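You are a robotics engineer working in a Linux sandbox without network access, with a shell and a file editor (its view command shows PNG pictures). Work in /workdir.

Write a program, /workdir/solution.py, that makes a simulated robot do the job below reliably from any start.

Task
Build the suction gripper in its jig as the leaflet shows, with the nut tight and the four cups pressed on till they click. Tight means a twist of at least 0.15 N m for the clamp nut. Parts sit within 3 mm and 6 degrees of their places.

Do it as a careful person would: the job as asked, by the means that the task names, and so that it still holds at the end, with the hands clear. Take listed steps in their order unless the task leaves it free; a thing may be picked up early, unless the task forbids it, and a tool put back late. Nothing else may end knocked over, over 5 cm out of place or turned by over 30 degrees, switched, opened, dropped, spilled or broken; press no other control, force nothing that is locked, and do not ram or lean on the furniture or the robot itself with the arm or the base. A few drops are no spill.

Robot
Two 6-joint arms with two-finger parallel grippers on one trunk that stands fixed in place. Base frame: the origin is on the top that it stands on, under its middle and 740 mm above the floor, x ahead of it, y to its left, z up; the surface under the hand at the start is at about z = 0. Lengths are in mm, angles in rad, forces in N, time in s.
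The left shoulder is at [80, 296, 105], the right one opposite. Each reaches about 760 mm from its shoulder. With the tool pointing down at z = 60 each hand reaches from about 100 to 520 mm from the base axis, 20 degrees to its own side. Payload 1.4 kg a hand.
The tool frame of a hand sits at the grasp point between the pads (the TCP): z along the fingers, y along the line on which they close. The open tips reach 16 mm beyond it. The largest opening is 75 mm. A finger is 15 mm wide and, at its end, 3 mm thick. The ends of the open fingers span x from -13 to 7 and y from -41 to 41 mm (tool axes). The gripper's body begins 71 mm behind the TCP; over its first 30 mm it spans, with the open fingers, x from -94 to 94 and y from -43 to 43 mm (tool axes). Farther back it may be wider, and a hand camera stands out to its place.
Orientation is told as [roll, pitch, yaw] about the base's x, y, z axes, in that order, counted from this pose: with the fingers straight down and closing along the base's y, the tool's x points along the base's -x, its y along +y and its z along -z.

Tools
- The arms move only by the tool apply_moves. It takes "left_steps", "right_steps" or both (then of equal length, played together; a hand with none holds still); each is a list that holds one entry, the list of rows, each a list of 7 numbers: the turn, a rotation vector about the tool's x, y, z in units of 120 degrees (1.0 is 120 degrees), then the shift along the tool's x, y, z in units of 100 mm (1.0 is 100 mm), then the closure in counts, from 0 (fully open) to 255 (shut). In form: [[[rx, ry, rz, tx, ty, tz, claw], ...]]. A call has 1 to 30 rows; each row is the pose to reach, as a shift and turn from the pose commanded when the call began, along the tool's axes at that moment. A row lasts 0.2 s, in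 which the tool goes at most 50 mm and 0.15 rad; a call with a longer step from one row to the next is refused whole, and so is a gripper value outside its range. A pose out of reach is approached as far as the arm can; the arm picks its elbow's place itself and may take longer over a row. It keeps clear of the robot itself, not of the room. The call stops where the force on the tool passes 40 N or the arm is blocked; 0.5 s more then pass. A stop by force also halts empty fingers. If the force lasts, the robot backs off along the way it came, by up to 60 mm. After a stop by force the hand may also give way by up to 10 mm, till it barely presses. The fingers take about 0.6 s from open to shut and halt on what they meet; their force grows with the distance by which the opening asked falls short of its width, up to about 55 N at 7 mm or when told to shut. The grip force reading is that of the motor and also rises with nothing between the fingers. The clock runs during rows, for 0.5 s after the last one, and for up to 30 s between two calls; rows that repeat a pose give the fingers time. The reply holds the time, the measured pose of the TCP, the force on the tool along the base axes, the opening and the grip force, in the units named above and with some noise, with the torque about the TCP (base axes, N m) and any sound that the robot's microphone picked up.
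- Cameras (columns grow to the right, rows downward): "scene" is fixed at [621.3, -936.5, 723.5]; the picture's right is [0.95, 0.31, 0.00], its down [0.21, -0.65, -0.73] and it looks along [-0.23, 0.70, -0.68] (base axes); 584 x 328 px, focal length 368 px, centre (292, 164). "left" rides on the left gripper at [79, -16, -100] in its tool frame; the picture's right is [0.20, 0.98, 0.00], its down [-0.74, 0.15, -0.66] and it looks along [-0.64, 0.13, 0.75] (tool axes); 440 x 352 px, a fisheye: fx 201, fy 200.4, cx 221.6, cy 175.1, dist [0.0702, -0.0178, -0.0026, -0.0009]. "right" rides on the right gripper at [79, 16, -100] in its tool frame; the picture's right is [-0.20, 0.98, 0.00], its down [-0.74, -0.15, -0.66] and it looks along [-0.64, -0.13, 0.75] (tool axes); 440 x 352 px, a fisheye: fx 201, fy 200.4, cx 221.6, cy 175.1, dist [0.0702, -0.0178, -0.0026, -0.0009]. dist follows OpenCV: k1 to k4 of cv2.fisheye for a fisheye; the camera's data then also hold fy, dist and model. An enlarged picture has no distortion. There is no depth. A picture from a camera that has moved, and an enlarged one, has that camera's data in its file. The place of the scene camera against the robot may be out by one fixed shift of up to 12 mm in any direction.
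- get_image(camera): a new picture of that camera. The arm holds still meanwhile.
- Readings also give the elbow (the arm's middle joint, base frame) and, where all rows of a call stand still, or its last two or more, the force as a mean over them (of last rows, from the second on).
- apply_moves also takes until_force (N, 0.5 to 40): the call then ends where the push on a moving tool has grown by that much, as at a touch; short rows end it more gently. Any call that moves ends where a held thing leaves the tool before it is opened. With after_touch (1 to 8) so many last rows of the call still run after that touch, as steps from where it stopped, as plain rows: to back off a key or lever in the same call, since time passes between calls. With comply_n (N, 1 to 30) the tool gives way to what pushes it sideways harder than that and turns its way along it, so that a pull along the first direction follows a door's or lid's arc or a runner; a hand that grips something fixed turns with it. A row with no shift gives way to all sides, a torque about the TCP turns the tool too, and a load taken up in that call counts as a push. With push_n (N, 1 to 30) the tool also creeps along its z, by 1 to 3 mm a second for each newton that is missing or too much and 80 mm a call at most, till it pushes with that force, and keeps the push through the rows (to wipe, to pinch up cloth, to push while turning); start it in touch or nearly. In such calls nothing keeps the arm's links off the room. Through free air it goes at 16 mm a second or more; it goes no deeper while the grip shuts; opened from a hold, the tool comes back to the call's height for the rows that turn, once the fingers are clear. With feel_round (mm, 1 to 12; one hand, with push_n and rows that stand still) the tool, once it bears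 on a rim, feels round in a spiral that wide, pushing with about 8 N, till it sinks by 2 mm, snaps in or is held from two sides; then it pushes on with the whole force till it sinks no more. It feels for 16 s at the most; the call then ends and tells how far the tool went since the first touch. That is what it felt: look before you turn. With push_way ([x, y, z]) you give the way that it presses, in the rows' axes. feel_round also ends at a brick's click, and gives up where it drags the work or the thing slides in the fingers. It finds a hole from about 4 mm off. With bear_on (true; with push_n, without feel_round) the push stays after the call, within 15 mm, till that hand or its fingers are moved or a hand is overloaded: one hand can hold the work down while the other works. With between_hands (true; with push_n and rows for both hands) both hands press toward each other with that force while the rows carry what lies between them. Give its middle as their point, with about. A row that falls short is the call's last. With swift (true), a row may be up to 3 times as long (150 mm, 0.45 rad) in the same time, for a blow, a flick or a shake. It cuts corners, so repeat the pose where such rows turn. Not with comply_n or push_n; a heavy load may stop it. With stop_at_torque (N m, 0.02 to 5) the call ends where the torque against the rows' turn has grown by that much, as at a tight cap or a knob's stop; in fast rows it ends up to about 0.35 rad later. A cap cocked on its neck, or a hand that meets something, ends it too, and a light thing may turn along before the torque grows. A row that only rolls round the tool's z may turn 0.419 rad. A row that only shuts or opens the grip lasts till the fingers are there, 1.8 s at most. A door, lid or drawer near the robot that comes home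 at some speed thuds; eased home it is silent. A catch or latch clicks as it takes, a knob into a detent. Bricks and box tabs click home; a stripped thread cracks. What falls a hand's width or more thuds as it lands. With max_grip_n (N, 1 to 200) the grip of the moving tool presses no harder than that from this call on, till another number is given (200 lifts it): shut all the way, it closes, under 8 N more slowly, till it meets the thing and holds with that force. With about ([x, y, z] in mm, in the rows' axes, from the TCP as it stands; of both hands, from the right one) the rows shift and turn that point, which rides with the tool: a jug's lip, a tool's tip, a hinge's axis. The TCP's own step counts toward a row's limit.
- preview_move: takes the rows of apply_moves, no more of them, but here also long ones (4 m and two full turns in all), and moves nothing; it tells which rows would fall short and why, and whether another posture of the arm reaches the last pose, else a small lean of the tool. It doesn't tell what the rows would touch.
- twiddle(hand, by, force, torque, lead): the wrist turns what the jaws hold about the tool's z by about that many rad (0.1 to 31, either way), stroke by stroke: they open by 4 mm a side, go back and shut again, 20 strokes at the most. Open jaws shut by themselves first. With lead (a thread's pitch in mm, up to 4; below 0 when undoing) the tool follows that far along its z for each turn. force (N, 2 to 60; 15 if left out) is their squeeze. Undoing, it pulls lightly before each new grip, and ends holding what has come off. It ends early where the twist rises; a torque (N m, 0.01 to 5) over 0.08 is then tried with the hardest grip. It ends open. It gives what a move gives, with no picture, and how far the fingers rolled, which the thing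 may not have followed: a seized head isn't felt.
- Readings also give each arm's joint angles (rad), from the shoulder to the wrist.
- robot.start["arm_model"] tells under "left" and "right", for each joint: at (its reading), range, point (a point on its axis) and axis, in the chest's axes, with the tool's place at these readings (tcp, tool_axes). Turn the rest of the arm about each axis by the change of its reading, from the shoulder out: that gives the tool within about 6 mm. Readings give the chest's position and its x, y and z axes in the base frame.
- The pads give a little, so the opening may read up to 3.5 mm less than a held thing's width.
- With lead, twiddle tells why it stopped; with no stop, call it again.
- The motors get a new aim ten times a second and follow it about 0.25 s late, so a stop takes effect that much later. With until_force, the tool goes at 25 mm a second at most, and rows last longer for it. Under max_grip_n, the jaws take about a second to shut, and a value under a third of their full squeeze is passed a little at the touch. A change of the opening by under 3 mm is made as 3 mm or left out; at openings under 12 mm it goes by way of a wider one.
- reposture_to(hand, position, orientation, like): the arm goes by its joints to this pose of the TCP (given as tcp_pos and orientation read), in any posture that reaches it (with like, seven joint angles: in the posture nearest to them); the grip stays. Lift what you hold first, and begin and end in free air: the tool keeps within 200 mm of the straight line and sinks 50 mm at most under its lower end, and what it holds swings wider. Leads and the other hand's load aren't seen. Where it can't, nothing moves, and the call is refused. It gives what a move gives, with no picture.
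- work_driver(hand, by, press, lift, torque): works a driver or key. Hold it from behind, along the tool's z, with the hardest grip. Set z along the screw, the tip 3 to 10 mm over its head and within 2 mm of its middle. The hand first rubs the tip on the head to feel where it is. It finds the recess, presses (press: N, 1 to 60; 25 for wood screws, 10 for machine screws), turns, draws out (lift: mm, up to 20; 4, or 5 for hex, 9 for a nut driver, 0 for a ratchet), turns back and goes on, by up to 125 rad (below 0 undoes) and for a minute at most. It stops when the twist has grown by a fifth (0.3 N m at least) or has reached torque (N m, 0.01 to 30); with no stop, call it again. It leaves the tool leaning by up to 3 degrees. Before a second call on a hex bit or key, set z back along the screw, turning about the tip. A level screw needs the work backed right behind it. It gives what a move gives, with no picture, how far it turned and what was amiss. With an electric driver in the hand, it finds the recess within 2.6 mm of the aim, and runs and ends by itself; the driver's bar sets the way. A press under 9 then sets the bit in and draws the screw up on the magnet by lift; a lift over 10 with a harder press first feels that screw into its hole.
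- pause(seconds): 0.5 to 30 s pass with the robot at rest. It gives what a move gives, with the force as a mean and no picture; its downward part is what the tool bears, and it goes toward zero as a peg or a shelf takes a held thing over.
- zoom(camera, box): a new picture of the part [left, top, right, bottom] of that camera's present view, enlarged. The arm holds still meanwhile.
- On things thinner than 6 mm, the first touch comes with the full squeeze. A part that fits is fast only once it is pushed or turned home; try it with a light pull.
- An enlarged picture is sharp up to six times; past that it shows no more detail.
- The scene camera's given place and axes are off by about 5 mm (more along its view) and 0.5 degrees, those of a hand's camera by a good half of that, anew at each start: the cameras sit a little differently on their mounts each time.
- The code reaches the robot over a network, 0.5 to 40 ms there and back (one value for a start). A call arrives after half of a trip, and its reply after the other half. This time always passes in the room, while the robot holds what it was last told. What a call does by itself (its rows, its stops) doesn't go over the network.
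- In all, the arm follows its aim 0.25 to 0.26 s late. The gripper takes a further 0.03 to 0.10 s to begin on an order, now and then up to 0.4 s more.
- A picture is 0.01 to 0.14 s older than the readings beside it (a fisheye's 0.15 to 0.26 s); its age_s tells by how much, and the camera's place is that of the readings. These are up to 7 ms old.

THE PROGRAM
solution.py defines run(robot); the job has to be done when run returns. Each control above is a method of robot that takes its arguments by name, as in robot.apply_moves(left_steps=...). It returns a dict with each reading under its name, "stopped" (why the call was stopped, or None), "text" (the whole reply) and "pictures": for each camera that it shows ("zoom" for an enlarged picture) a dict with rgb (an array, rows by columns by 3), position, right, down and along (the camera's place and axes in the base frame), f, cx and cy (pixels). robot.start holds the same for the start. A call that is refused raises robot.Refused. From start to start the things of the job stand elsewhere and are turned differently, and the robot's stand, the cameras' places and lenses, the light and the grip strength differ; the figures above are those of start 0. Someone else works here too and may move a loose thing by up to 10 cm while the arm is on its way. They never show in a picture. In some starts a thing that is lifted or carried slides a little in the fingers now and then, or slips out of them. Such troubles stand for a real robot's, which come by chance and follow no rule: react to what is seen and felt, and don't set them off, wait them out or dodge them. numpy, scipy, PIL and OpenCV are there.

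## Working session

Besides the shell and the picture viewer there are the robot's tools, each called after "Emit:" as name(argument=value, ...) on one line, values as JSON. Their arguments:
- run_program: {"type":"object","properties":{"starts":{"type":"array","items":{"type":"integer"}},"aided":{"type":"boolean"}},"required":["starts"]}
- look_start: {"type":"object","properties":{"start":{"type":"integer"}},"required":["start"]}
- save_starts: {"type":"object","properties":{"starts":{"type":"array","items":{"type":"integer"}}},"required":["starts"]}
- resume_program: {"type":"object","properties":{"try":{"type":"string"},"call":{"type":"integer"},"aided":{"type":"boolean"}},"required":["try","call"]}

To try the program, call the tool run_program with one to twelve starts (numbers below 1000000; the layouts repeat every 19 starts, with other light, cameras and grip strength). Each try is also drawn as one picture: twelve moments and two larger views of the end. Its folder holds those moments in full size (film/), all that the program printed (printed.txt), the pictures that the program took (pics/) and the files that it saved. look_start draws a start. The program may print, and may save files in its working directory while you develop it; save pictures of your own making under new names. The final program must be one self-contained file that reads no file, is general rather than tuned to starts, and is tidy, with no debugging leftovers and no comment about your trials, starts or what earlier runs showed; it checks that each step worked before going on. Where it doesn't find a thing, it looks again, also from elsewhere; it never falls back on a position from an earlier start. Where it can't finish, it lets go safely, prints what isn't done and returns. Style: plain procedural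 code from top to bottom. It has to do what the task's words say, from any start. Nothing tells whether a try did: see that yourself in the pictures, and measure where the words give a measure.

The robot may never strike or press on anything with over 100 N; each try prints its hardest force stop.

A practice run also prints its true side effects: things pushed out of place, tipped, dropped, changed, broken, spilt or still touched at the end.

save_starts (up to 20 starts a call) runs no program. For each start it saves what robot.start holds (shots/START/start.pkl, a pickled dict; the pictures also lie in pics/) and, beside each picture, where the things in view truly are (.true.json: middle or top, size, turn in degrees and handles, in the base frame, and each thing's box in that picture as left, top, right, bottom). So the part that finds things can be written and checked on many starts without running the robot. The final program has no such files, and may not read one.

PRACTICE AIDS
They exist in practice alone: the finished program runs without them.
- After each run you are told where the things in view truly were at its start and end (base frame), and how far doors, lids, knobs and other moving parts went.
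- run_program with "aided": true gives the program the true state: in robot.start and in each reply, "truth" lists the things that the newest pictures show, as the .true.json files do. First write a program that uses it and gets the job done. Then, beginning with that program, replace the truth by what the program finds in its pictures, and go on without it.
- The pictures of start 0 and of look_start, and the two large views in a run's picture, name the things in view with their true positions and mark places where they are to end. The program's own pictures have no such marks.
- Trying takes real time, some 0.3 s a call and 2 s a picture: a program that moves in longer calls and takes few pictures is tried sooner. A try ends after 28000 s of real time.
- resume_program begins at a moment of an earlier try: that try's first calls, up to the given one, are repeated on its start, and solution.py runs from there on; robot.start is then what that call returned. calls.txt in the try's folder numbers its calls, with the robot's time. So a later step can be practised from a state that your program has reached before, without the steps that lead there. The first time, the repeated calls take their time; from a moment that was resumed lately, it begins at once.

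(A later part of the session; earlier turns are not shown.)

```bash
cd /workdir && cat src/50_survey*
```

```text
# ------------------------------------------------------------------ looking

STOCK = {"hub": 1, "stem": 4, "long arm": 1, "short arm": 1, "ejector": 1, "nut": 1, "spring": 4, "cup": 4, "tray": 1}
TABLE_MIDDLE, TABLE_REACH = np.array([350.0, 0.0]), 760


def things(kind=None, state=None):
    return [t for t in S["things"] if kind in (None, t["kind"]) and state in (None, t["state"])]


def add_thing(kind, pose, state="loose"):
    S["things"].append(dict(kind=kind, pose=pose, state=state, failures=[], strayed=S["handled"]))
    log("add", kind, vector(pose)[:3], np.degrees(yaw_of(pose)))  # dev
    return S["things"][-1]


def forget(thing):
    """Strikes off a part that is not where it was thought to be; the next search begins there."""
    S["things"] = [other for other in S["things"] if other is not thing]
    S["lost at"], thing["state"] = thing["pose"][:3, 3], "lost"
    log("FORGET", thing["kind"], thing["pose"][:3, 3])  # dev


def bodies(camera, but=(), margin=None):
    """All that a camera may see, as (shape, pose); with a margin, as hulls that are so much too big."""
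    found = []
    for thing in S["things"]:
        about = KINDS[thing["kind"]]
        if about["shape"] and thing["state"] != "held" and not any(thing is b for b in but):
            found.append((about["shape"] if margin is None else filled(about["hulls"], margin), thing["pose"]))
    for hand in HANDS:
        arm = S[hand]
        found.append((fingers(arm["gap"]), tool_at(hand)) if hand == camera else (filled(arm_hulls(hand), 8), np.eye(4)))
        if arm["load"] and not any(arm["load"] is b for b in but):
            found.append((KINDS[arm["load"]["kind"]]["shape"], tool_at(hand) @ arm["grip"]))
    return found


def peek(camera, points, margin=10.0):
    """An enlarged picture that takes in the points and so many mm round them."""
    lens = S["scene"] if camera == "scene" else S[camera]["fisheye"]
    pose = S["scene error"] @ lens["told"] if camera == "scene" else tool_at(camera) @ S[camera]["lens"]
    local = moved(inv(pose), np.reshape(points, (-1, 3)))
    uv, extra = project(lens, local), (margin * lens["f"] / norm(local))[:, None]
    limit = np.array(lens["size"])
    low, high = np.clip((uv - extra).min(0), 0, limit), np.clip((uv + extra).max(0), 0, limit)
    side = np.clip((high - low).max(), 60, 300)
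    corner = np.clip((low + high - side) / 2, 0, limit - side)
    reply = S["robot"].zoom(camera=camera, box=[int(v) for v in (*corner, *(corner + side))])
    return prepared(reply["pictures"]["zoom"], pose)


def scene_picture():
    """The scene camera's view of the table at four times its size, pieced together."""
    whole = prepared(S["robot"].get_image(camera="scene")["pictures"]["scene"])
    width, height = np.array(whole["size"]) // 4
    rgb = cv2.resize(whole["rgb"][:4 * height, :4 * width], None, fx=4, fy=4)
    spots = pixels(whole, table_spots(40))
    for i, j in np.unique((spots[inside(whole, spots, 0)] // [width, height]).astype(int).clip(0, 3), axis=0):
        box = [int(v) for v in (i * width, j * height, (i + 1) * width, (j + 1) * height)]
        tile = cv2.resize(S["robot"].zoom(camera="scene", box=box)["pictures"]["zoom"]["rgb"], (4 * width, 4 * height))
        area = rgb[4 * box[1]:4 * box[3], 4 * box[0]:4 * box[2]]
        area[:] = np.minimum(tile * (area.mean((0, 1)) / tile.mean((0, 1))) + 0.5, 255)
    picture = prepared(dict(whole, rgb=rgb, f=4 * whole["f"], cx=4 * whole["cx"], cy=4 * whole["cy"]))
    return dict(picture, pose=S["scene error"] @ picture["told"])


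def table_spots(step):
    """Spots on the table that a hand can reach."""
    spots = np.stack(np.meshgrid(np.arange(-60, 800, step), np.arange(-720, 721, step), 0.0), -1).reshape(-1, 3)
    reach = np.array([norm(spots[:, :2] - S[hand]["base"][:2]) for hand in HANDS]).min(0)
    return spots[(reach > 110) & (reach < 740)]


def parked(hand, swing):
    return np.array([swing * np.sign(S[hand]["base"][1]), -0.45, 1.9, 1.45, 0, 0])


def park_swings(hand):
    """The swings at which an arm can wait, those that hide least from the scene camera first."""
    whole, spots = S["scene"], table_spots(25)
    weight, swings = np.exp(-(norm(spots[:, :2] - [330, 0]) / 350) ** 2), np.array([0.9, 1.2, 1.5, 1.9, 2.3])
    seen = [weight @ sampled(open_view(whole, [(filled(arm_hulls(hand, parked(hand, swing))), np.eye(4))]), pixels(whole, spots))
            for swing in swings]
    return swings[np.argsort(-np.array(seen) / weight.sum() + 0.02 * np.abs(swings - 1.5))]


def draw_back(hand, swing):
    """Folds an arm and swings it aside; nothing on the table has to be known for that."""
    folded = parked(hand, swing)
    return follow(hand, spaced(hand, [S[hand]["q"], np.r_[S[hand]["q"][0], folded[1:]], folded], 38, 0.115), 75)


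def find_jig(camera, picture, centre, reach):
    """Adds the jig if a picture shows it; the scene camera is levelled by it."""
    found = find(picture, "jig", centre, reach, bodies(camera, margin=8), sureness=12)
    log("jig", camera, [f[:2] for f in found])  # dev
    if found and found[0][0] > 0.6:
        seen = fit_pose([picture], KINDS["jig"]["shape"], found[0][2], [5, 5, 8, 0.006, 0.006, 0.02], bodies(camera))[0]
        jig = on_table("jig", shift(0.5 * (at_height(picture, pixels(picture, seen[:3, 3]), 0) - seen[:3, 3])) @ seen)
        picture["pose"] = jig @ inv(seen) @ picture["pose"]
        S["jig"], S["adrift"] = add_thing("jig", jig, "fixed"), camera != "scene"
        if camera == "scene":
            S["scene error"] = jig @ inv(seen)


def find_jig_and_leaflet():
    """Finds both: with the scene camera, or else with the hands' cameras from high up. Returns the scene camera's picture."""
    for choice in range(2):
        for hand in HANDS:
            draw_back(hand, park_swings(hand)[choice])
        overview = scene_picture()
        S["overview"] = open_view(S["scene"], bodies("scene", margin=10))
        if not things("jig"):
            find_jig("scene", overview, TABLE_MIDDLE, 450)
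        if things("jig"):
            find_leaflet("scene", overview)
        if things("leaflet"):
            return overview
    for (shoulder, elbow), swing, hand in itertools.product(((-0.42, 1.62), (-0.55, 1.45)), (0.3, -0.4, 1.0), HANDS):
        if not things("leaflet") and go_to(hand, np.r_[parked(hand, swing)[0], shoulder, elbow, 1.45, 0, 0], 75):
            picture = peek(hand, moved(tool_at(hand), [[x, y, 300] for x in (-200, 120) for y in (-300, 300)]))
            if not things("jig"):
                find_jig(hand, picture, at_height(picture, np.array(picture["size"]) / 2, 0), 300)
                if things("jig"):
                    find_leaflet("scene", overview)
            if things("jig") and not things("leaflet"):
                find_leaflet(hand, picture)
    return overview


def find_leaflet(camera, picture):
    """Adds the leaflet, and the wall behind it, if a picture shows its print facing the jig."""
    jig, mask = S["jig"]["pose"], open_view(picture, bodies(camera, margin=8))
    fits = [match_print(picture, mask, P @ shift(0, behind) @ turn(2, yaw), 240)
            for P in twins("jig", jig) for behind in (260, 340, 420) for yaw in np.arange(-0.6, 0.61, 0.15)]
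    for reach, swing, count in ((60, 0.08, 8), (20, 0.04, 4), (10, 0.02, 2)):
        fits = sorted([fit for fit in fits if moved(inv(fit[1]), jig[:3, 3])[1] < -200], key=lambda fit: -fit[0])[:count]
        fits = [max((match_print(picture, mask, T @ turn(2, yaw), reach) for yaw in (-swing, 0, swing)), key=lambda fit: fit[0])
                for _, T in fits]
    merit, T = max(fits, key=lambda fit: fit[0], default=(0, None))
    log("leaflet", merit)  # dev
    if merit > 0.47:
        add_thing("leaflet", T, "fixed")
        add_thing("wall", T, "fixed")
        place_wall()


def place_wall():
    """The wall runs behind the leaflet, square to the jig; to be safe it is taken as a finger's width nearer."""
    T = things("leaflet")[0]["pose"]
    things("wall")[0]["pose"] = upright(T[0, 3], T[1, 3], yaw_of(nearest_twin("jig", S["jig"]["pose"], T))) @ shift(0, 92)


def jig_guesses(picture, hiding):
    """Where the jig may be in a picture from a camera that is turned and shifted by more than is known; the likeliest first."""
    jig, eye, mask, guesses = S["jig"]["pose"], picture["pose"][:3, 3], open_view(picture, hiding), []
    for yaw, farther in itertools.product((-0.12, 0, 0.12), (-0.14, -0.07, 0, 0.07, 0.14)):
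        T = shift(farther * (jig[:3, 3] - eye)) @ jig @ turn(2, yaw)
        standing, P = slide(picture, mask, "jig", T, 70)
        swing = np.cross(*[unit(moved(pose, KINDS["jig"]["middle"]) - eye) for pose in (T, P)])
        guesses.append((standing, shift(eye) @ motion([0, 0, 0, *swing]) @ shift(-eye) @ T))
    return [T for _, T in sorted(guesses, key=lambda guess: -guess[0])]


def sight_jig(hand, sighting):
    """Measures the jig in a picture from a hand's camera; returns whether it was seen well."""
    arm, jig, shape = S[hand], S["jig"]["pose"], KINDS["jig"]["shape"]
    tool = tool_at(hand, sighting["q"])
    picture, hiding = dict(sighting["picture"], pose=tool @ arm["lens"]), [(fingers(75), tool)]

    def fitted(T, reach):
        reaches = np.geomspace(max(reach * scale_at(picture, T[:3, 3]), 6), 2.5, 6)
        return fit_pose([picture], shape, T, [20, 20, 20, 0.1, 0.1, 0.1], hiding, reaches)

    best = fitted(picture["pose"] @ sighting["seen"], 4) if "seen" in sighting else fitted(jig, 10)
    for T in [jig, *jig_guesses(picture, hiding)[:4]] if best[1] < 0.85 else []:
        if best[1] < 0.85:
            best = max(best, fitted(T, 15), fitted(T, 7), key=lambda fit: fit[1])
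    T, share, count, doubt = best
    log("sight jig", hand, round(share, 2), count, round(picture["f"]), vector(inv(jig) @ T) * [1, 1, 1, 1000, 1000, 1000], np.sqrt(np.diag(doubt)) * [1, 1, 1, 1000, 1000, 1000])  # dev
    if share < 0.85: show("jig", picture, [(shape, T)], hiding)  # dev
    doubt = 2 * doubt + np.diag(np.square([0.5, 0.5, 0.3, 0.001, 0.001, 0.002]))
    sighting.update(seen=inv(picture["pose"]) @ T, weight=np.linalg.cholesky(inv(doubt)))
    return share > 0.75 and count > 60


def viewpoints(hand, swings, count):
    """Random arm angles at which the hand points downward, well clear of all things."""
    angles = S["dice"].uniform([swings[0], -0.6, 0.7, 0, -0.6, -1.9], [swings[1], 1.2, 2.5, 1.45, 0.6, 1.9], (count, 6))
    tools = tool_at(hand, angles)
    able = (tools[:, 2, 2] < -0.65) & (tools[:, 2, 3] > 120) & (tools[:, 2, 3] < 330)
    room, lowest = clearance(tools[able], gripper_balls(hand, 75), surroundings(hand) + KINDS["mast"]["hulls"], 60)
    return angles[able][(room > 55) & (lowest > 110) & (own_room(hand, angles[able], 75) > 5)]


def in_view(hand, angles, points):
    """For each set of angles: which points the hand's camera shows clear of the fingers, and the way to them."""
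    tools = tool_at(hand, angles)
    sight = points - (tools @ S[hand]["lens"])[:, None, :3, 3]
    local = sight @ tools[:, :3, :3]
    ahead, aside = np.arctan2(-local[..., 0], local[..., 2]), np.arctan2(np.abs(local[..., 1]), norm(local[..., ::2]))
    return (ahead > 0) & (ahead < 0.6) & (aside < 0.6), sight


def jig_views(hand, count):
    """Arm angles, as unlike as may be, from which the hand's camera has a good view of the jig."""
    jig = S["jig"]["pose"]
    way = jig[:2, 3] - S[hand]["base"][:2]
    angles = viewpoints(hand, np.arctan2(way[1], way[0]) + np.array([-0.7, 0.7]), 30000)
    shown, sight = in_view(hand, angles, moved(jig, [[x, y, 23] for x in (-120, 0, 120) for y in (-82, 0, 82)]))
    distance = norm(sight[:, 4])
    good = (shown.mean(1) > 0.6) & (distance < max(300, norm(way) - 170)) & (sight[:, 4, 2] < -0.55 * distance)
    angles, merit = angles[good], (shown.mean(1) + distance / 400 - 0.1 * norm(angles[:, 4:]))[good]
    log("views", len(angles))  # dev
    views = [angles[merit.argmax()]] if len(angles) else []
    while 0 < len(views) < count:
        views.append(angles[np.argmax(norm((angles[:, None] - views) * [2, 1.5, 1.5, 1.5, 1.5, 0.7]).min(1))])
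    return views


def learn_lens(hand, pictures):
    """Finds how a hand's camera truly sits, from its view of the open fingers."""
    arm = S[hand]
    own, shape, lens = [dict(picture, pose=arm["told lens"]) for picture in pictures], fingers(75), arm["told lens"]
    spread = [4, 4, 8, 0.005, 0.005, 0.005]
    fits = [fit_pose(own[:2], shape, np.eye(4), spread, (), (20, 10, 5, 2.5), lens, [x, 0, z, 0, 0, 0], 60)
            for x, z in itertools.product((-4, 0, 4), (-8, 0, 8))]
    start = vector(inv(lens) @ max(fits, key=lambda fit: fit[1])[0] @ lens)
    T, share, _, _ = fit_pose(own, shape, np.eye(4), spread, (), (5, 3, 2.5), lens, start, 150)
    log("lens", hand, np.round([f[1] for f in fits], 2), share, vector(T) * [1, 1, 1, 1000, 1000, 1000])  # dev
    show("lens", own[0], [(fingers(75), T)], [])  # dev
    arm["lens"] = inv(T) @ arm["told lens"]
    adopt(hand, arm["errors"])


def anchor_jig(hand):
    """Moves a jig that only a hand's camera has found so that this arm stands where it is told to."""
    arm = S[hand]
    drift = upright(*(arm["base"][:2] + arm["errors"][7:9]), arm["errors"][0] + arm["errors"][12]) @ shift(*-arm["base"][:2])
    S["jig"]["pose"], S["adrift"] = inv(drift) @ S["jig"]["pose"], False
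    log("anchor", milli(drift), S["jig"]["pose"][:3, 3])  # dev
    arm["errors"][[0, 7, 8, 12]] = 0
    learn_errors(hand)
    place_wall()


def calibrate(hand, count):
    """Learns an arm's errors from views of the jig. Returns whether there were enough."""
    arm, views, sightings, close_ups = S[hand], jig_views(hand, count), [], []
    while views:
        view = views.pop(np.argmin(norm(np.array(views) - arm["q"])) if sightings else 0)
        if not go_to(hand, view, 75):
            continue
        margin = 50 if len(arm["sightings"]) < 2 else 15
        sightings.append(dict(q=arm["q"], picture=peek(hand, corners_of("jig", S["jig"]["pose"]), margin)))
        if len(close_ups) < 4:
            close_ups.append(peek(hand, moved(tool_at(hand), [[0, 45, 10], [0, -45, 10]])))
        if sight_jig(hand, sightings[-1]):
            arm["sightings"].append(sightings[-1])
            learn_errors(hand)
    if arm["sightings"]:
        learn_lens(hand, close_ups)
        arm["sightings"] = [sighting for sighting in sightings if sight_jig(hand, sighting)]
    if len(arm["sightings"]) < 3:
        return False
    learn_errors(hand)
    if S["adrift"]:
        anchor_jig(hand)
    log(hand, "errors", arm["errors"][:6] * 1000, arm["errors"][6:] * ([1] * 4 + [1000] * 3 + [1] * 3 + [1000] * 3), "rms", S["rms"], len(arm["sightings"]))  # dev
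    return True


def label_side():
    """Finds the jig's axes as the leaflet has them, with the label toward -x."""
    patch, ink = np.stack(np.meshgrid(np.arange(-108, -35, 0.5), np.arange(-74, -54, 0.5), 23.0), -1)[:, :, 0], np.zeros(2)
    sightings = [sighting for hand in HANDS for sighting in S[hand]["sightings"]]
    for sighting, side in itertools.product(sightings, (0, 1)):
        picture = sighting["picture"]
        uv = project(picture, moved(sighting["seen"] @ turn(2, side * np.pi), patch))
        light = sampled(np.log(picture["planes"][..., 0] + 4), uv)
        detail = np.abs(light - cv2.GaussianBlur(light, (0, 0), 4)) * inside(picture, uv)
        ink[side] += np.minimum(detail, 0.05).mean()
    log("label", ink * 1000)  # dev
    for sighting in sightings:
        del sighting["picture"]
    S["front"] = S["jig"]["pose"] @ turn(2, np.pi * ink.argmax())


def missing():
    return [kind for kind, count in STOCK.items() if len(things(kind)) < count]


def refit(picture, kind, T, hiding, reach):
    """Fits a part that rests within reach (mm) of T. Returns how well it stands out, how well it fits, and its pose."""
    standing, slid = slide(picture, open_view(picture, hiding), kind, T, reach)
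    near = 0.03 * KINDS[kind]["size"] + 2.5
    best = settle_on_table(picture, kind, slid, hiding, near, 1.0, thorough=True)
    if best[1] < 0.75 and norm(slid[:3, 3] - T[:3, 3]) > near:
        best = max(best, settle_on_table(picture, kind, T, hiding, near, 1.0), key=lambda fit: fit[1])
    return standing, best[1], best[0]


def fine_fit(picture, kind, T, hiding):
    """Fits a resting part as exactly as may be. Returns its pose, the share of its edges that were found, and their number."""
    rough, lean = "rough" in KINDS[kind], 0.03 if is_lying(T) else 0.004
    return fit_pose([picture], KINDS[kind]["shape"], on_table(kind, T) if rough else T, [4, 4, 0.7 if rough else 4, lean, lean, 0.05],
                    hiding, [], shift(moved(T, KINDS[kind]["middle"])), finish=narrowing(picture, kind, T, 1.6 if rough else 1.3))[:3]


def refit_fallen(picture, kind, T, hiding):
    """As refit, for a part that may have fallen over: of its ways to rest, that one counts which accounts for most edges."""
    centre = moved(T, KINDS[kind]["middle"])[:2]
    rivals = [P for rest in rests_of(kind) for _, _, P in find(picture, kind, centre, 35, hiding, [rest])[:1]]
    fits = [refit(picture, kind, on_table(kind, P), hiding, 10) for P in [T, *rivals]]
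    log("   rests", kind, [(round(float(b), 2), round(np.degrees(lean_of(P)))) for _, b, P in fits])  # dev
    return max(fits, key=lambda fit: fit[1] if kind == "spring" else np.prod(fine_fit(picture, kind, fit[2], hiding)[1:]))


def spot(camera, picture, kind, centre, reach, most, but=()):
    """The poses of up to most parts of a kind that a picture shows; a close-up settles what is doubtful."""
    rests, poses = rests_of(kind)[:None if S["handled"] else 1], []
    found = find(picture, kind, centre, reach, bodies(camera, but, margin=2), rests, most, sureness=3)
    log("stock", camera, kind, [(round(float(a), 2), round(float(b), 2), *T[:2, 3].round().astype(int).tolist(), round(np.degrees(lean_of(T)))) for a, b, T in found])  # dev
    found = [f for f in found if is_free(kind, f[2], but)]
    if kind == "spring":  # its wire is too fine to show from afar
        found = sorted([(0.5, standing, T) for _, standing, T in found if standing > 0.3], key=lambda f: -f[1])
    for share, _, T in found[:most + 2]:
        if share > 0.35 and (share < 0.7 or len(rests) > 1) and len(poses) < most:
            close_up, hiding = peek(camera, corners_of(kind, T), 25), bodies(camera, but)
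            _, share, T = refit_fallen(close_up, kind, T, hiding) if len(rests) > 1 else refit(close_up, kind, on_table(kind, T), hiding, 10)
            log("   close-up", kind, round(float(share), 2), T[:2, 3], round(np.degrees(lean_of(T))))  # dev
            if len(rests) > 1: show("close-up " + kind, close_up, [(KINDS[kind]["shape"], T)], hiding)  # dev
        if share > 0.6:
            poses.append(on_table(kind, T))
    return poses[:most]


def take_stock(camera, picture, centre, reach):
    """Adds the missing parts that a picture shows."""
    for kind in sorted(missing(), key=lambda kind: KINDS[kind]["tint"] not in HUES):
        for T in spot(camera, picture, kind, centre, reach, STOCK[kind] - len(things(kind))):
            if is_free(kind, T):
                add_thing(kind, T)


def is_free(kind, T, but=()):
    """Whether a thing could stand there, beside all else that is known."""
    centre = moved(T, KINDS[kind]["middle"])[None]
    return all(distances(centre, one)[0] > 3 for one in all_hulls(but))


def search(kinds):
    """Looks over the table with the hands' cameras, from one place after another, until no part of these kinds is missing.

    It begins near where a part was lost, or else with what the scene camera could not see.
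    """
    near, S["lost at"] = S["lost at"], None
    spots = moved(S["front"], np.stack(np.meshgrid(np.arange(-600, 601, 25), np.arange(-380, 330, 25), 15), -1).reshape(-1, 3))
    spots = spots[np.all([distances(spots, one) > 5 for one in thing_hulls(things(state="loose"))], axis=0)]
    worth = np.exp(-(norm((moved(inv(S["front"]), spots)) / [520, 300, 1e9])) ** 4)
    if near is None:
        worth *= 1 - 0.7 * sampled(S["overview"], pixels(S["scene"], spots))
    else:
        worth = 0.01 * worth + np.exp(-(norm(spots[:, :2] - near[:2]) / 130) ** 2)
    views = []
    for hand in HANDS:
        angles = viewpoints(hand, (-2.3, 2.3), 7000)
        shown, sight = in_view(hand, angles, spots)
        views += [(hand, q, good) for q, good in zip(angles, shown & (norm(sight) < 400) & (sight[..., 2] < -0.6 * norm(sight)))]
    for _ in range(30):
        if not set(missing()) & set(kinds):
            break
        hand, q, good = views.pop(np.argmax([worth[good].sum() * (1 + 0.4 * (hand == S["working"])) for hand, _, good in views]))
        if good.any() and go_to(hand, q, 75):
            picture = peek(hand, spots[good], 25)
            log("search", hand, spots[good].mean(0), good.sum(), round(worth.sum()), missing())  # dev
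            take_stock(hand, picture, spots[good].mean(0)[:2], 260)
            worth[good] *= 0.5 - 0.38 * sampled(open_view(picture, bodies(hand)), pixels(picture, spots[good]))


def make_room(hand, goal=None):
    """Parks the other arm before this one sets to work, on the side away from the angles that it goes to."""
    other, S["working"] = other_of(hand), hand
    if goal is not None:
        tools, balls = tool_at(hand, goal)[None], gripper_balls(hand, 75)
        rests = np.array([parked(other, swing) + [0, out, -out, 0, 0, 0] for out in (0, 0.65) for swing in (1.5, 0.9, 2.2, 0.3)])
        room, _ = clearance(tool_at(other, rests), gripper_balls(other, 75), thing_hulls())
        rests = [S[other]["rest"], *rests[(room > 15) & (own_room(other, rests, 75) > 3)]]
        S[other]["rest"] = max(rests, key=lambda q: clearance(tools, balls, arm_hulls(other, q)[2:], 110.0)[0][0])
    if norm(S[other]["q"] - S[other]["rest"]) < 0.2:
        return True
    if norm(tool_at(hand)[:2, 3] - S[other]["base"][:2]) < 330:
        travel(hand, S[hand]["rest"])
    return travel(other, S[other]["rest"], 75)


def go_to(hand, goal, gap=None):
    return not np.isnan(goal).any() and make_room(hand, goal) and travel(hand, goal, gap)


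def begin(robot):
    S.update(robot=robot, things=[], heard="", working=None, handled=False, dice=np.random.default_rng(0),
             scene=prepared(robot.start["pictures"]["scene"]))
    S["scene error"], S["lost at"] = np.eye(4), None
    for hand in HANDS:
        shoulder = robot.start["arm_model"][hand]["point"]
        base = np.array([*shoulder[0][:2], robot.start["chest position"][2]])
        S[hand] = dict(base=base, bias=np.zeros(6), claw=0, load=None, sightings=[], levels=[],
                       fisheye=prepared(robot.start["pictures"][hand]))
    note(robot.start)
    for hand in HANDS:
        arm = S[hand]
        arm["lens"] = arm["told lens"] = inv(forward(hand, arm["q"])) @ arm["fisheye"]["told"]
        adopt(hand, np.zeros(len(DOUBT)))
    for hand in HANDS:
        S[hand]["rest"] = parked(hand, park_swings(hand)[0])
        reset_aim(hand)
    add_thing("mast", np.eye(4), "fixed")


def survey():
    """Finds all things and learns both arms' errors. Returns what stands in the way of the job, if anything."""
    picture = find_jig_and_leaflet()
    if not things("leaflet"):
        return "the jig or the leaflet was not found"
    if not S["adrift"]:
        take_stock("scene", picture, TABLE_MIDDLE, TABLE_REACH)
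    S["main"] = min(HANDS, key=lambda hand: norm(S["jig"]["pose"][:2, 3] - S[hand]["base"][:2]))
    for hand in sorted(HANDS, key=lambda hand: (hand == S["main"]) != S["adrift"]):
        if not calibrate(hand, 10 if hand == S["main"] else 7):
            return "the %s arm could not be measured against the jig" % hand
    things("mast")[0]["pose"] = upright(*np.mean([S[hand]["errors"][7:9] for hand in HANDS], axis=0))
    label_side()
    search(STOCK)
```

```bash
cd /workdir && cat src/60_plan* src/80_job*
```

```text
# ------------------------------------------------------- choosing how to hold

PAD = np.array([-0.5, 0, 7.0])  # the middle of the pads' grip, in the tool's axes
TIP = np.array([4.0, 0, 15.0])
ALL_ROUND = np.radians(np.arange(0, 360, 15))
TILTS = np.radians([0, 12, 24, 35, 45, 52])
# the tilt (degrees) and the loss of depth of grips for hard places, and of those on round parts at the end of the arm's reach
STRETCHES = [(-12, 0), (-24, 0), (-36, 0), (-24, 6), (-12, 6), (0, 6), (12, 6), (24, 6), (36, 6), (48, 6), (53, 6)]
FARTHEST = list(itertools.product((55, 56, 57, 58, 59, 60, 62, 65), (6, 9)))

FIRM, SNUG = (2, 1, 4, 0.015, 0.04, 0.02), (0.6, 0.4, 3, 0.005, 0.01, 0.005)

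# width: between the pads; holds: the points to grip; spare: points to grip where those can't be reached;
# headings: where the fingers' back edges may point; play: how far a part may shift and turn in the fingers;
# entry: how far above its seat it first meets what takes it; keys: the points that have to meet their mates;
# holes: where the fingertips can catch it to draw it nearer.
GRIPS = {
    "hub": dict(width=14, holds=[(0, 0, 42)], spare=[(0, 0, 52)], headings=ALL_ROUND, play=(2, 1, 4, 0.015, 0.04, 0.07),
                entry=12.5, keys=[(25, 25, 0), (-25, -25, 0)]),
    "stem": dict(width=10, holds=[(0, 0, 42)], spare=[(0, 0, 55)], headings=ALL_ROUND, play=FIRM, entry=12.5, keys=[(0, 0, 0)]),
    "long arm": dict(width=24, holds=[(-23, 0, 13), (23, 0, 13)], headings=[0, np.pi], play=(2, 1, 4, 0.015, 0.06, 0.02),
                     entry=49, keys=[(95, 0, 0), (-95, 0, 0)], holes=[(95, 0, 13), (-95, 0, 13)]),
    "short arm": dict(width=24, holds=[(0, y, 13) for y in (-32, -26, 26, 32)], headings=[np.pi / 2, -np.pi / 2],
                      play=(2, 1, 4, 0.015, 0.06, 0.02), entry=49, keys=[(0, 60, 0), (0, -60, 0)], holes=[(0, 60, 13), (0, -60, 13)]),
    "ejector": dict(width=48, holds=[(0, 0, 14)], headings=[0, np.pi], play=FIRM, entry=31, keys=[(0, 17, 0), (0, -17, 0)],
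                    holes=[(0, 0, 19)]),
    "nut": dict(width=30, holds=[(0, 0, 14)], spare=[(0, 0, 9)], headings=ALL_ROUND, play=SNUG, entry=9, keys=[(0, 0, 0)],
                holes=[(0, 0, 16)]),
    "spring": dict(width=16, holds=[(0, 0, 15)], spare=[(0, 0, 21)], headings=ALL_ROUND, play=SNUG, entry=33, keys=[(0, 0, 0)]),
    "cup": dict(width=40, squeeze=18, give=12, holds=[(0, 0, 22)], spare=[(0, 0, 18), (0, 0, 28), (0, 0, 31)], headings=ALL_ROUND,
                play=(2, 1.5, 3, 0.07, 0.1, 0.02), entry=9, keys=[(0, 0, 0)], holes=[(0, 0, 26)]),
}


def wide_gap(kind):
    return min(GRIPS[kind]["width"] + 17, 75)


def narrow_gap(kind):
    return GRIPS[kind]["width"] + 9


def grasp_at(hold, headings, tilt, loss):
    """Tool poses in a part's axes; loss says how much less deep the part sits between the pads."""
    return shift(*hold) @ turn(2, headings) @ turn(1, -tilt) @ DOWN @ shift(-PAD - [0, 0, loss])


def grasps(kind):
    """Tool poses on a standing part, as (class, turn about the part's axis); how awkward each class is; and which are plain.

    A round part is held alike from all sides, so one class has them all. Only a plain grip will do for seating a part.
    """
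    about, poses, awkward = GRIPS[kind], [], []
    groups = [[heading] for heading in about["headings"]] if KINDS[kind]["folds"] else [about["headings"]]
    plain = [(hold, tilt, 0) for hold in about["holds"] for tilt in TILTS]
    rare = [(hold, np.radians(tilt), loss) for hold in about["holds"] + about.get("spare", [])
            for tilt, loss in STRETCHES + FARTHEST * ("spare" in about)]
    for (hold, tilt, loss), headings in itertools.product(plain + rare, groups):
        poses.append(grasp_at(hold, headings, tilt, loss))
        awkward.append(((tilt - 0.21) / 0.3) ** 2 + norm(np.array(hold[:2])) / 30 + loss + abs(hold[2] - about["holds"][0][2]) / 8)
    return np.array(poses), np.array(awkward), np.arange(len(poses)) < len(plain) * len(groups)


def clears_table(kind, tools):
    lowest = clearance(tools.reshape(-1, 4, 4), gripper_balls(S["main"], wide_gap(kind)), [])[1]
    return (lowest.reshape(tools.shape[:-2]) > 1.5) & (tools[..., 2, 2] < -0.42)


def fallen_grasps(kind, rest):
    """The same for a part that has fallen over; any grip is plain that keeps clear of the table and of the part's wider end."""
    about, headings = GRIPS[kind], ALL_ROUND[::12 if is_lying(rest) else 2]
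    choices = list(itertools.product(about["holds"] + about["spare"], np.radians(np.arange(-178, 180, 4)), (0, 3, 6)))
    poses = np.array([grasp_at(hold, headings, tilt, loss) for hold, tilt, loss in choices])
    room, _ = clearance(poses[:, 0], gripper_balls(S["main"], about["width"] + 2), KINDS[kind]["hulls"])
    able = (room > 0) & clears_table(kind, rest @ poses).any(1)
    return poses[able], np.array([0.5 * loss for _, _, loss in choices])[able], able[able]


def effort(hand, tools, gap, hulls, rise=0.0):
    """How hard it is to put the open gripper at each pose, coming from rise (mm) above; inf where it can't be done."""
    flat = tools.reshape(-1, 4, 4)
    q, cost = angles_for(hand, flat), np.full(len(flat), np.inf)
    able = np.flatnonzero(in_range(q, 0.02) & in_range(angles_for(hand, backed(flat, rise))) & (flat[:, 2, 2] < -0.4))
    balls, rooms, own = gripper_balls(hand, gap), np.full(len(flat), 20.0), np.full(len(flat), 20.0)
    for height in (0, 25, 55):
        if len(able):
            poses = backed(flat[able], height)
            room, lowest = clearance(poses, balls, hulls, 20.0)
            angles = angles_for(hand, poses)
            own[able] = np.minimum(own[able], own_room(hand, np.where(np.isnan(angles), q[able], angles), gap))
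            rooms[able] = np.minimum(rooms[able], room)
            able = able[(rooms[able] > 1.5) & (own[able] > -4) & (lowest > 1.2)]
    strain = 1.5 * q[able, 4] ** 2 + 0.15 * q[able, 5] ** 2 + 3 * np.maximum(1 - q[able, 2], 0) + 2 * np.maximum(q[able, 2] - 2.3, 0)
    cost[able] = strain + 5 * np.exp(-np.minimum(rooms, own + 1.5)[able] / 5) + 6 * np.maximum(-own[able], 0)
    return cost.reshape(tools.shape[:-2])


def can_press(hand, tools, force):
    """Whether the arm may be ordered so far beyond each pose that it presses down with a force."""
    q = np.nan_to_num(angles_for(hand, tools.reshape(-1, 4, 4)))
    orders = q - force * np.array([jacobian(hand, one)[2] for one in q]) / STIFFNESS
    return (in_range(orders, -0.03) & (own_room(hand, orders, 40) > 0)).reshape(tools.shape[:-2])


def seating_effort(thing, tools):
    """How hard it is for the main hand to seat a part with the tool at each pose."""
    main, kind = S["main"], thing["kind"]
    cost = effort(main, tools, narrow_gap(kind), surroundings(main, [thing]), GRIPS[kind]["entry"] + 12)
    if kind == "nut":
        cost[tools[..., 2, 2] > -0.995] = np.inf  # the hand has to turn it about its own axis
    if kind == "cup":
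        cost[tools[..., 2, 2] > -0.78] += 6  # a slanting wrist gives way under the push
        cost[~can_press(main, tools, 30)] = np.inf
    return cost


def table_room(points):
    """How far points lie inside that part of the table, round the jig, which is surely not near its edge."""
    local = moved(inv(things("wall")[0]["pose"]), np.vstack([S["jig"]["pose"][:3, 3], points]))
    return np.minimum(local[1:, 1] + 722, 480 - np.abs(local[1:, 0] - local[0, 0]))


def resting_places(thing, count, rest):
    """Poses on free parts of the table at which a part can be set down for a new grip, and how cramped each is."""
    poses = np.array([upright(*place) for place in S["dice"].uniform([60, -560, -np.pi], [520, 560, np.pi], (40 * count, 3))])
    reach = norm(poses[:, :2, 3] - S[S["main"]]["base"][:2])
    poses = poses[(table_room(poses[:, :3, 3]) > 0) & (reach > 170) & (reach < 500)]
    room, _ = clearance(poses, load_balls(thing["kind"], rest), all_hulls([thing]), 40.0)
    poses, room = poses[room > 14], room[room > 14]
    return poses[:count] @ rest, 2 * np.exp(-room[:count] / 20)


def righting_effort(hand, thing, tools):
    """For each grip on a fallen part: how hard it is to set it down so that it stands, or lies if it was upside down; and where."""
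    kind = thing["kind"]
    leans = np.outer((0, 0.1, 0.2, 0.3) if is_lying(thing["pose"]) else (1.5, 1.7, 1.85), (1, -1)).ravel()
    tips = np.array([tipped(kind, lean) for lean in leans])
    choice = clears_table(kind, tips[:, None] @ tools).argmax(0)
    poses, tight = resting_places(thing, 150, tips[0])
    places = poses[:, None] @ inv(tips[0]) @ tips[choice]
    cost = effort(hand, places @ tools, wide_gap(kind), surroundings(hand, [thing])) + 2 * tight[:, None] + choice // 2
    return cost.min(0), list(places[cost.argmin(0), np.arange(len(tools))])


def plan(thing, seat, ignored=()):
    """The first step of the best way to bring a part to its seat, by way of the table if need be; with no seat, to move it aside.

    Returns the hand, the tool's pose on the part, and where to set it down (None for the seat); or None.
    """
    kind, rest = thing["kind"], rest_of(thing["kind"], thing["pose"])
    tools, awkward, plain = fallen_grasps(kind, rest) if lean_of(rest) else grasps(kind)
    hulls, onward, places = {hand: surroundings(hand, [thing, *ignored]) for hand in HANDS}, {}, {}
    taking = {hand: effort(hand, on_table(kind, thing["pose"]) @ tools, wide_gap(kind), hulls[hand])
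              + thing["failures"].count(hand) * S["dice"].uniform(0.5, 3, tools.shape[:2]) for hand in HANDS}
    able = np.any([taking[hand].min(1) < np.inf for hand in HANDS], axis=0)
    if not able.any():
        log("plan", kind, thing["pose"][:2, 3], "no grip")  # dev
        return None
    useful = plain | able
    tools, awkward, plain, taking = tools[useful], awkward[useful], plain[useful], {hand: taking[hand][useful] for hand in HANDS}
    for hand in HANDS:
        onward[hand], places[hand] = np.full(len(tools), np.inf), [None] * len(tools)
        if lean_of(rest):
            onward[hand], places[hand] = righting_effort(hand, thing, tools[:, 0])
        elif hand == S["main"] and seat is not None:
            onward[hand][plain] = seating_effort(thing, twins(kind, seat)[:, None] @ tools[plain, 0]).min(0)
        onward[hand] += awkward
    if min((taking[hand].min(1) + onward[hand]).min() for hand in HANDS) > 5:
        poses, tight = resting_places(thing, 60 if KINDS[kind]["folds"] or is_lying(rest) else 25, rest)
        resting = {hand: effort(hand, poses[:, None, None] @ tools, wide_gap(kind), hulls[hand]).min(2) for hand in HANDS}
        for _ in range(3 if len(poses) else 0):
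            ahead = tight + (0 if seat is None else 3 + np.min([(resting[hand] + onward[hand]).min(1) for hand in HANDS], axis=0))
            for hand in HANDS:
                through = resting[hand] + ahead[:, None] + 0.3 * awkward
                for k in np.flatnonzero(through.min(0) < onward[hand]):
                    onward[hand][k], places[hand][k] = through[:, k].min(), poses[through[:, k].argmin()]
    totals = {hand: taking[hand] + onward[hand][:, None] for hand in HANDS}
    hand = min(HANDS, key=lambda hand: totals[hand].min())
    k, side = np.unravel_index(totals[hand].argmin(), totals[hand].shape)
    log("plan", kind, thing["pose"][:2, 3], hand, "cost", round(totals[hand].min(), 1), "tilt", round(np.degrees(np.pi - lean_of(thing["pose"] @ tools[k, side]))), "to", None if places[hand][k] is None else places[hand][k][:2, 3], *(["FALLEN", round(np.degrees(lean_of(rest))), "->", round(np.degrees(lean_of(places[hand][k])))] if lean_of(rest) else []))  # dev
    return (hand, tools[k, side], places[hand][k]) if totals[hand].min() < np.inf else None


# ------------------------------------------------------------------ the job

def seats():
    """Each part's place in the jig, in the leaflet's order; of two like places, the farther one comes first."""
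    jig, base = S["front"], S[S["main"]]["base"]
    posts = sorted(SEATS, key=lambda xy: -norm(moved(jig, [*xy, 0]) - base))
    order = [("hub", 0, 0, FLOOR), *[("stem", x, y, FLOOR) for x, y in posts], ("long arm", 0, 0, 32.5), ("short arm", 0, 0, 32.5),
             ("ejector", 0, 0, 48.5), ("nut", 0, 0, 70.5), *[("spring", x, y, 48.5) for x, y in posts], *[("cup", x, y, 72.5) for x, y in posts]]
    return [(kind, jig @ shift(x, y, z)) for kind, x, y, z in order]


def fit_in(hand, seat):
    """Seats the held part, makes it fast if it needs that, and lets go. Returns whether it sits there."""
    arm, thing, since = S[hand], S[hand]["load"], len(S["heard"])
    kind, seen = thing["kind"], insert(hand, seat)
    if seen is None or (kind == "nut" and not tighten(hand, seen)) or (kind == "cup" and not press_home(hand, since)):
        return False
    seat = nearest_twin(kind, seat, seen)
    grasp = inv(seat) @ tool_at(hand)
    let_go(hand, "built", seat)
    height = inspect(hand, thing)
    if height is None or height > 3: log("INSPECT FAILED", height)  # dev
    if height is None:
        forget(thing)
    elif height > 3 and kind not in ("nut", "cup"):
        thing["pose"] = shift(0, 0, height) @ seat
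        grab(hand, thing, grasp)
    return height is not None and height <= 3


def unload(hand):
    """Frees a hand after a step that failed: it sets its part down, or strikes it off if that has been dropped."""
    arm, thing = S[hand], S[hand]["load"]
    log("UNLOAD", thing["kind"], arm["gap"])  # dev
    checkpoint("unload")  # dev
    rise(hand, max(110 - tool_at(hand)[2, 3], GRIPS[thing["kind"]]["entry"] + 15))
    for place in resting_places(thing, 12, rest_of(thing["kind"], thing["pose"]))[0]:
        if not holding(hand) or put(hand, place):
            break
    if arm["load"] and not holding(hand):
        thing["pose"], arm["load"] = tool_at(hand), None
        forget(thing)
        set_gap(hand, 75)


def first_step(parts, seat):
    """The first of these parts for which there is a plan, and its first step."""
    return next(((thing, step) for thing in parts for step in [plan(thing, seat)] if step), (None, None))


def neighbours(part):
    """The loose parts that may hem in a part, the nearest first."""
    gaps = [(min(distances(corners_of(thing["kind"], thing["pose"]), one).min() for one in hulls_of(part)), thing)
            for thing in things(state="loose") if thing is not part and thing["kind"] in GRIPS]
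    return [thing for gap, thing in sorted(gaps, key=lambda pair: pair[0]) if gap < 80]


def bring(kind, seat):
    """Brings one part to its seat. Returns whether it is there."""
    for _ in range(14):
        if not things(kind, "loose"):
            search([kind])
        loose = sorted(things(kind, "loose"), key=lambda thing: norm(thing["pose"][:2, 3] - S[S["main"]]["base"][:2]))
        thing, step = first_step(loose, seat)
        if step is None and loose and plan(loose[0], seat, neighbours(loose[0])):
            thing, step = first_step(neighbours(loose[0]), None)
        if step is None and any(rake(thing) for thing in loose):
            continue
        if step is None:
            return False
        hand, grasp, place = step
        if not (approach(hand, thing, grasp, wide_gap(kind)) and grab(hand, thing, grasp)):
            thing["failures"].append(hand)
            continue
        checkpoint("held " + kind)  # dev
        if place is not None:
            put(hand, place)
        elif fit_in(hand, seat):
            return True
        if S[hand]["load"]:
            unload(hand)
        if thing["state"] == "built":
            break
    return False


def build():
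    """Brings all parts to their seats. Returns what is left undone, if anything."""
    order = seats()
    for step, (kind, seat) in enumerate(order):
        if step < len(things(state="built")): continue  # dev
        checkpoint("before %d %s" % (step, kind))  # dev
        if not bring(kind, seat):
            return "these parts are not in place: " + ", ".join(kind for kind, _ in order[step:])


def withdraw():
    """Sets down whatever is still held, and parks both arms clear of the work."""
    for hand in sorted(HANDS, key=lambda hand: hand != S["working"]):
        if S[hand]["load"]:
            unload(hand)
        if not S[hand]["load"] and norm(S[hand]["q"] - S[hand]["rest"]) > 0.2:
            travel(hand, S[hand]["rest"], 75)


def run(robot):
    robot = Counted(robot)  # dev
    begin(robot)
    try:
        undone = survey() or build()
    except robot.Refused as refusal:
        undone = "the robot refused a move: %s" % refusal
    checkpoint("end")  # dev
    with contextlib.suppress(robot.Refused):
        withdraw()
    print("Not done: " + undone if undone else "The gripper is built.")
```

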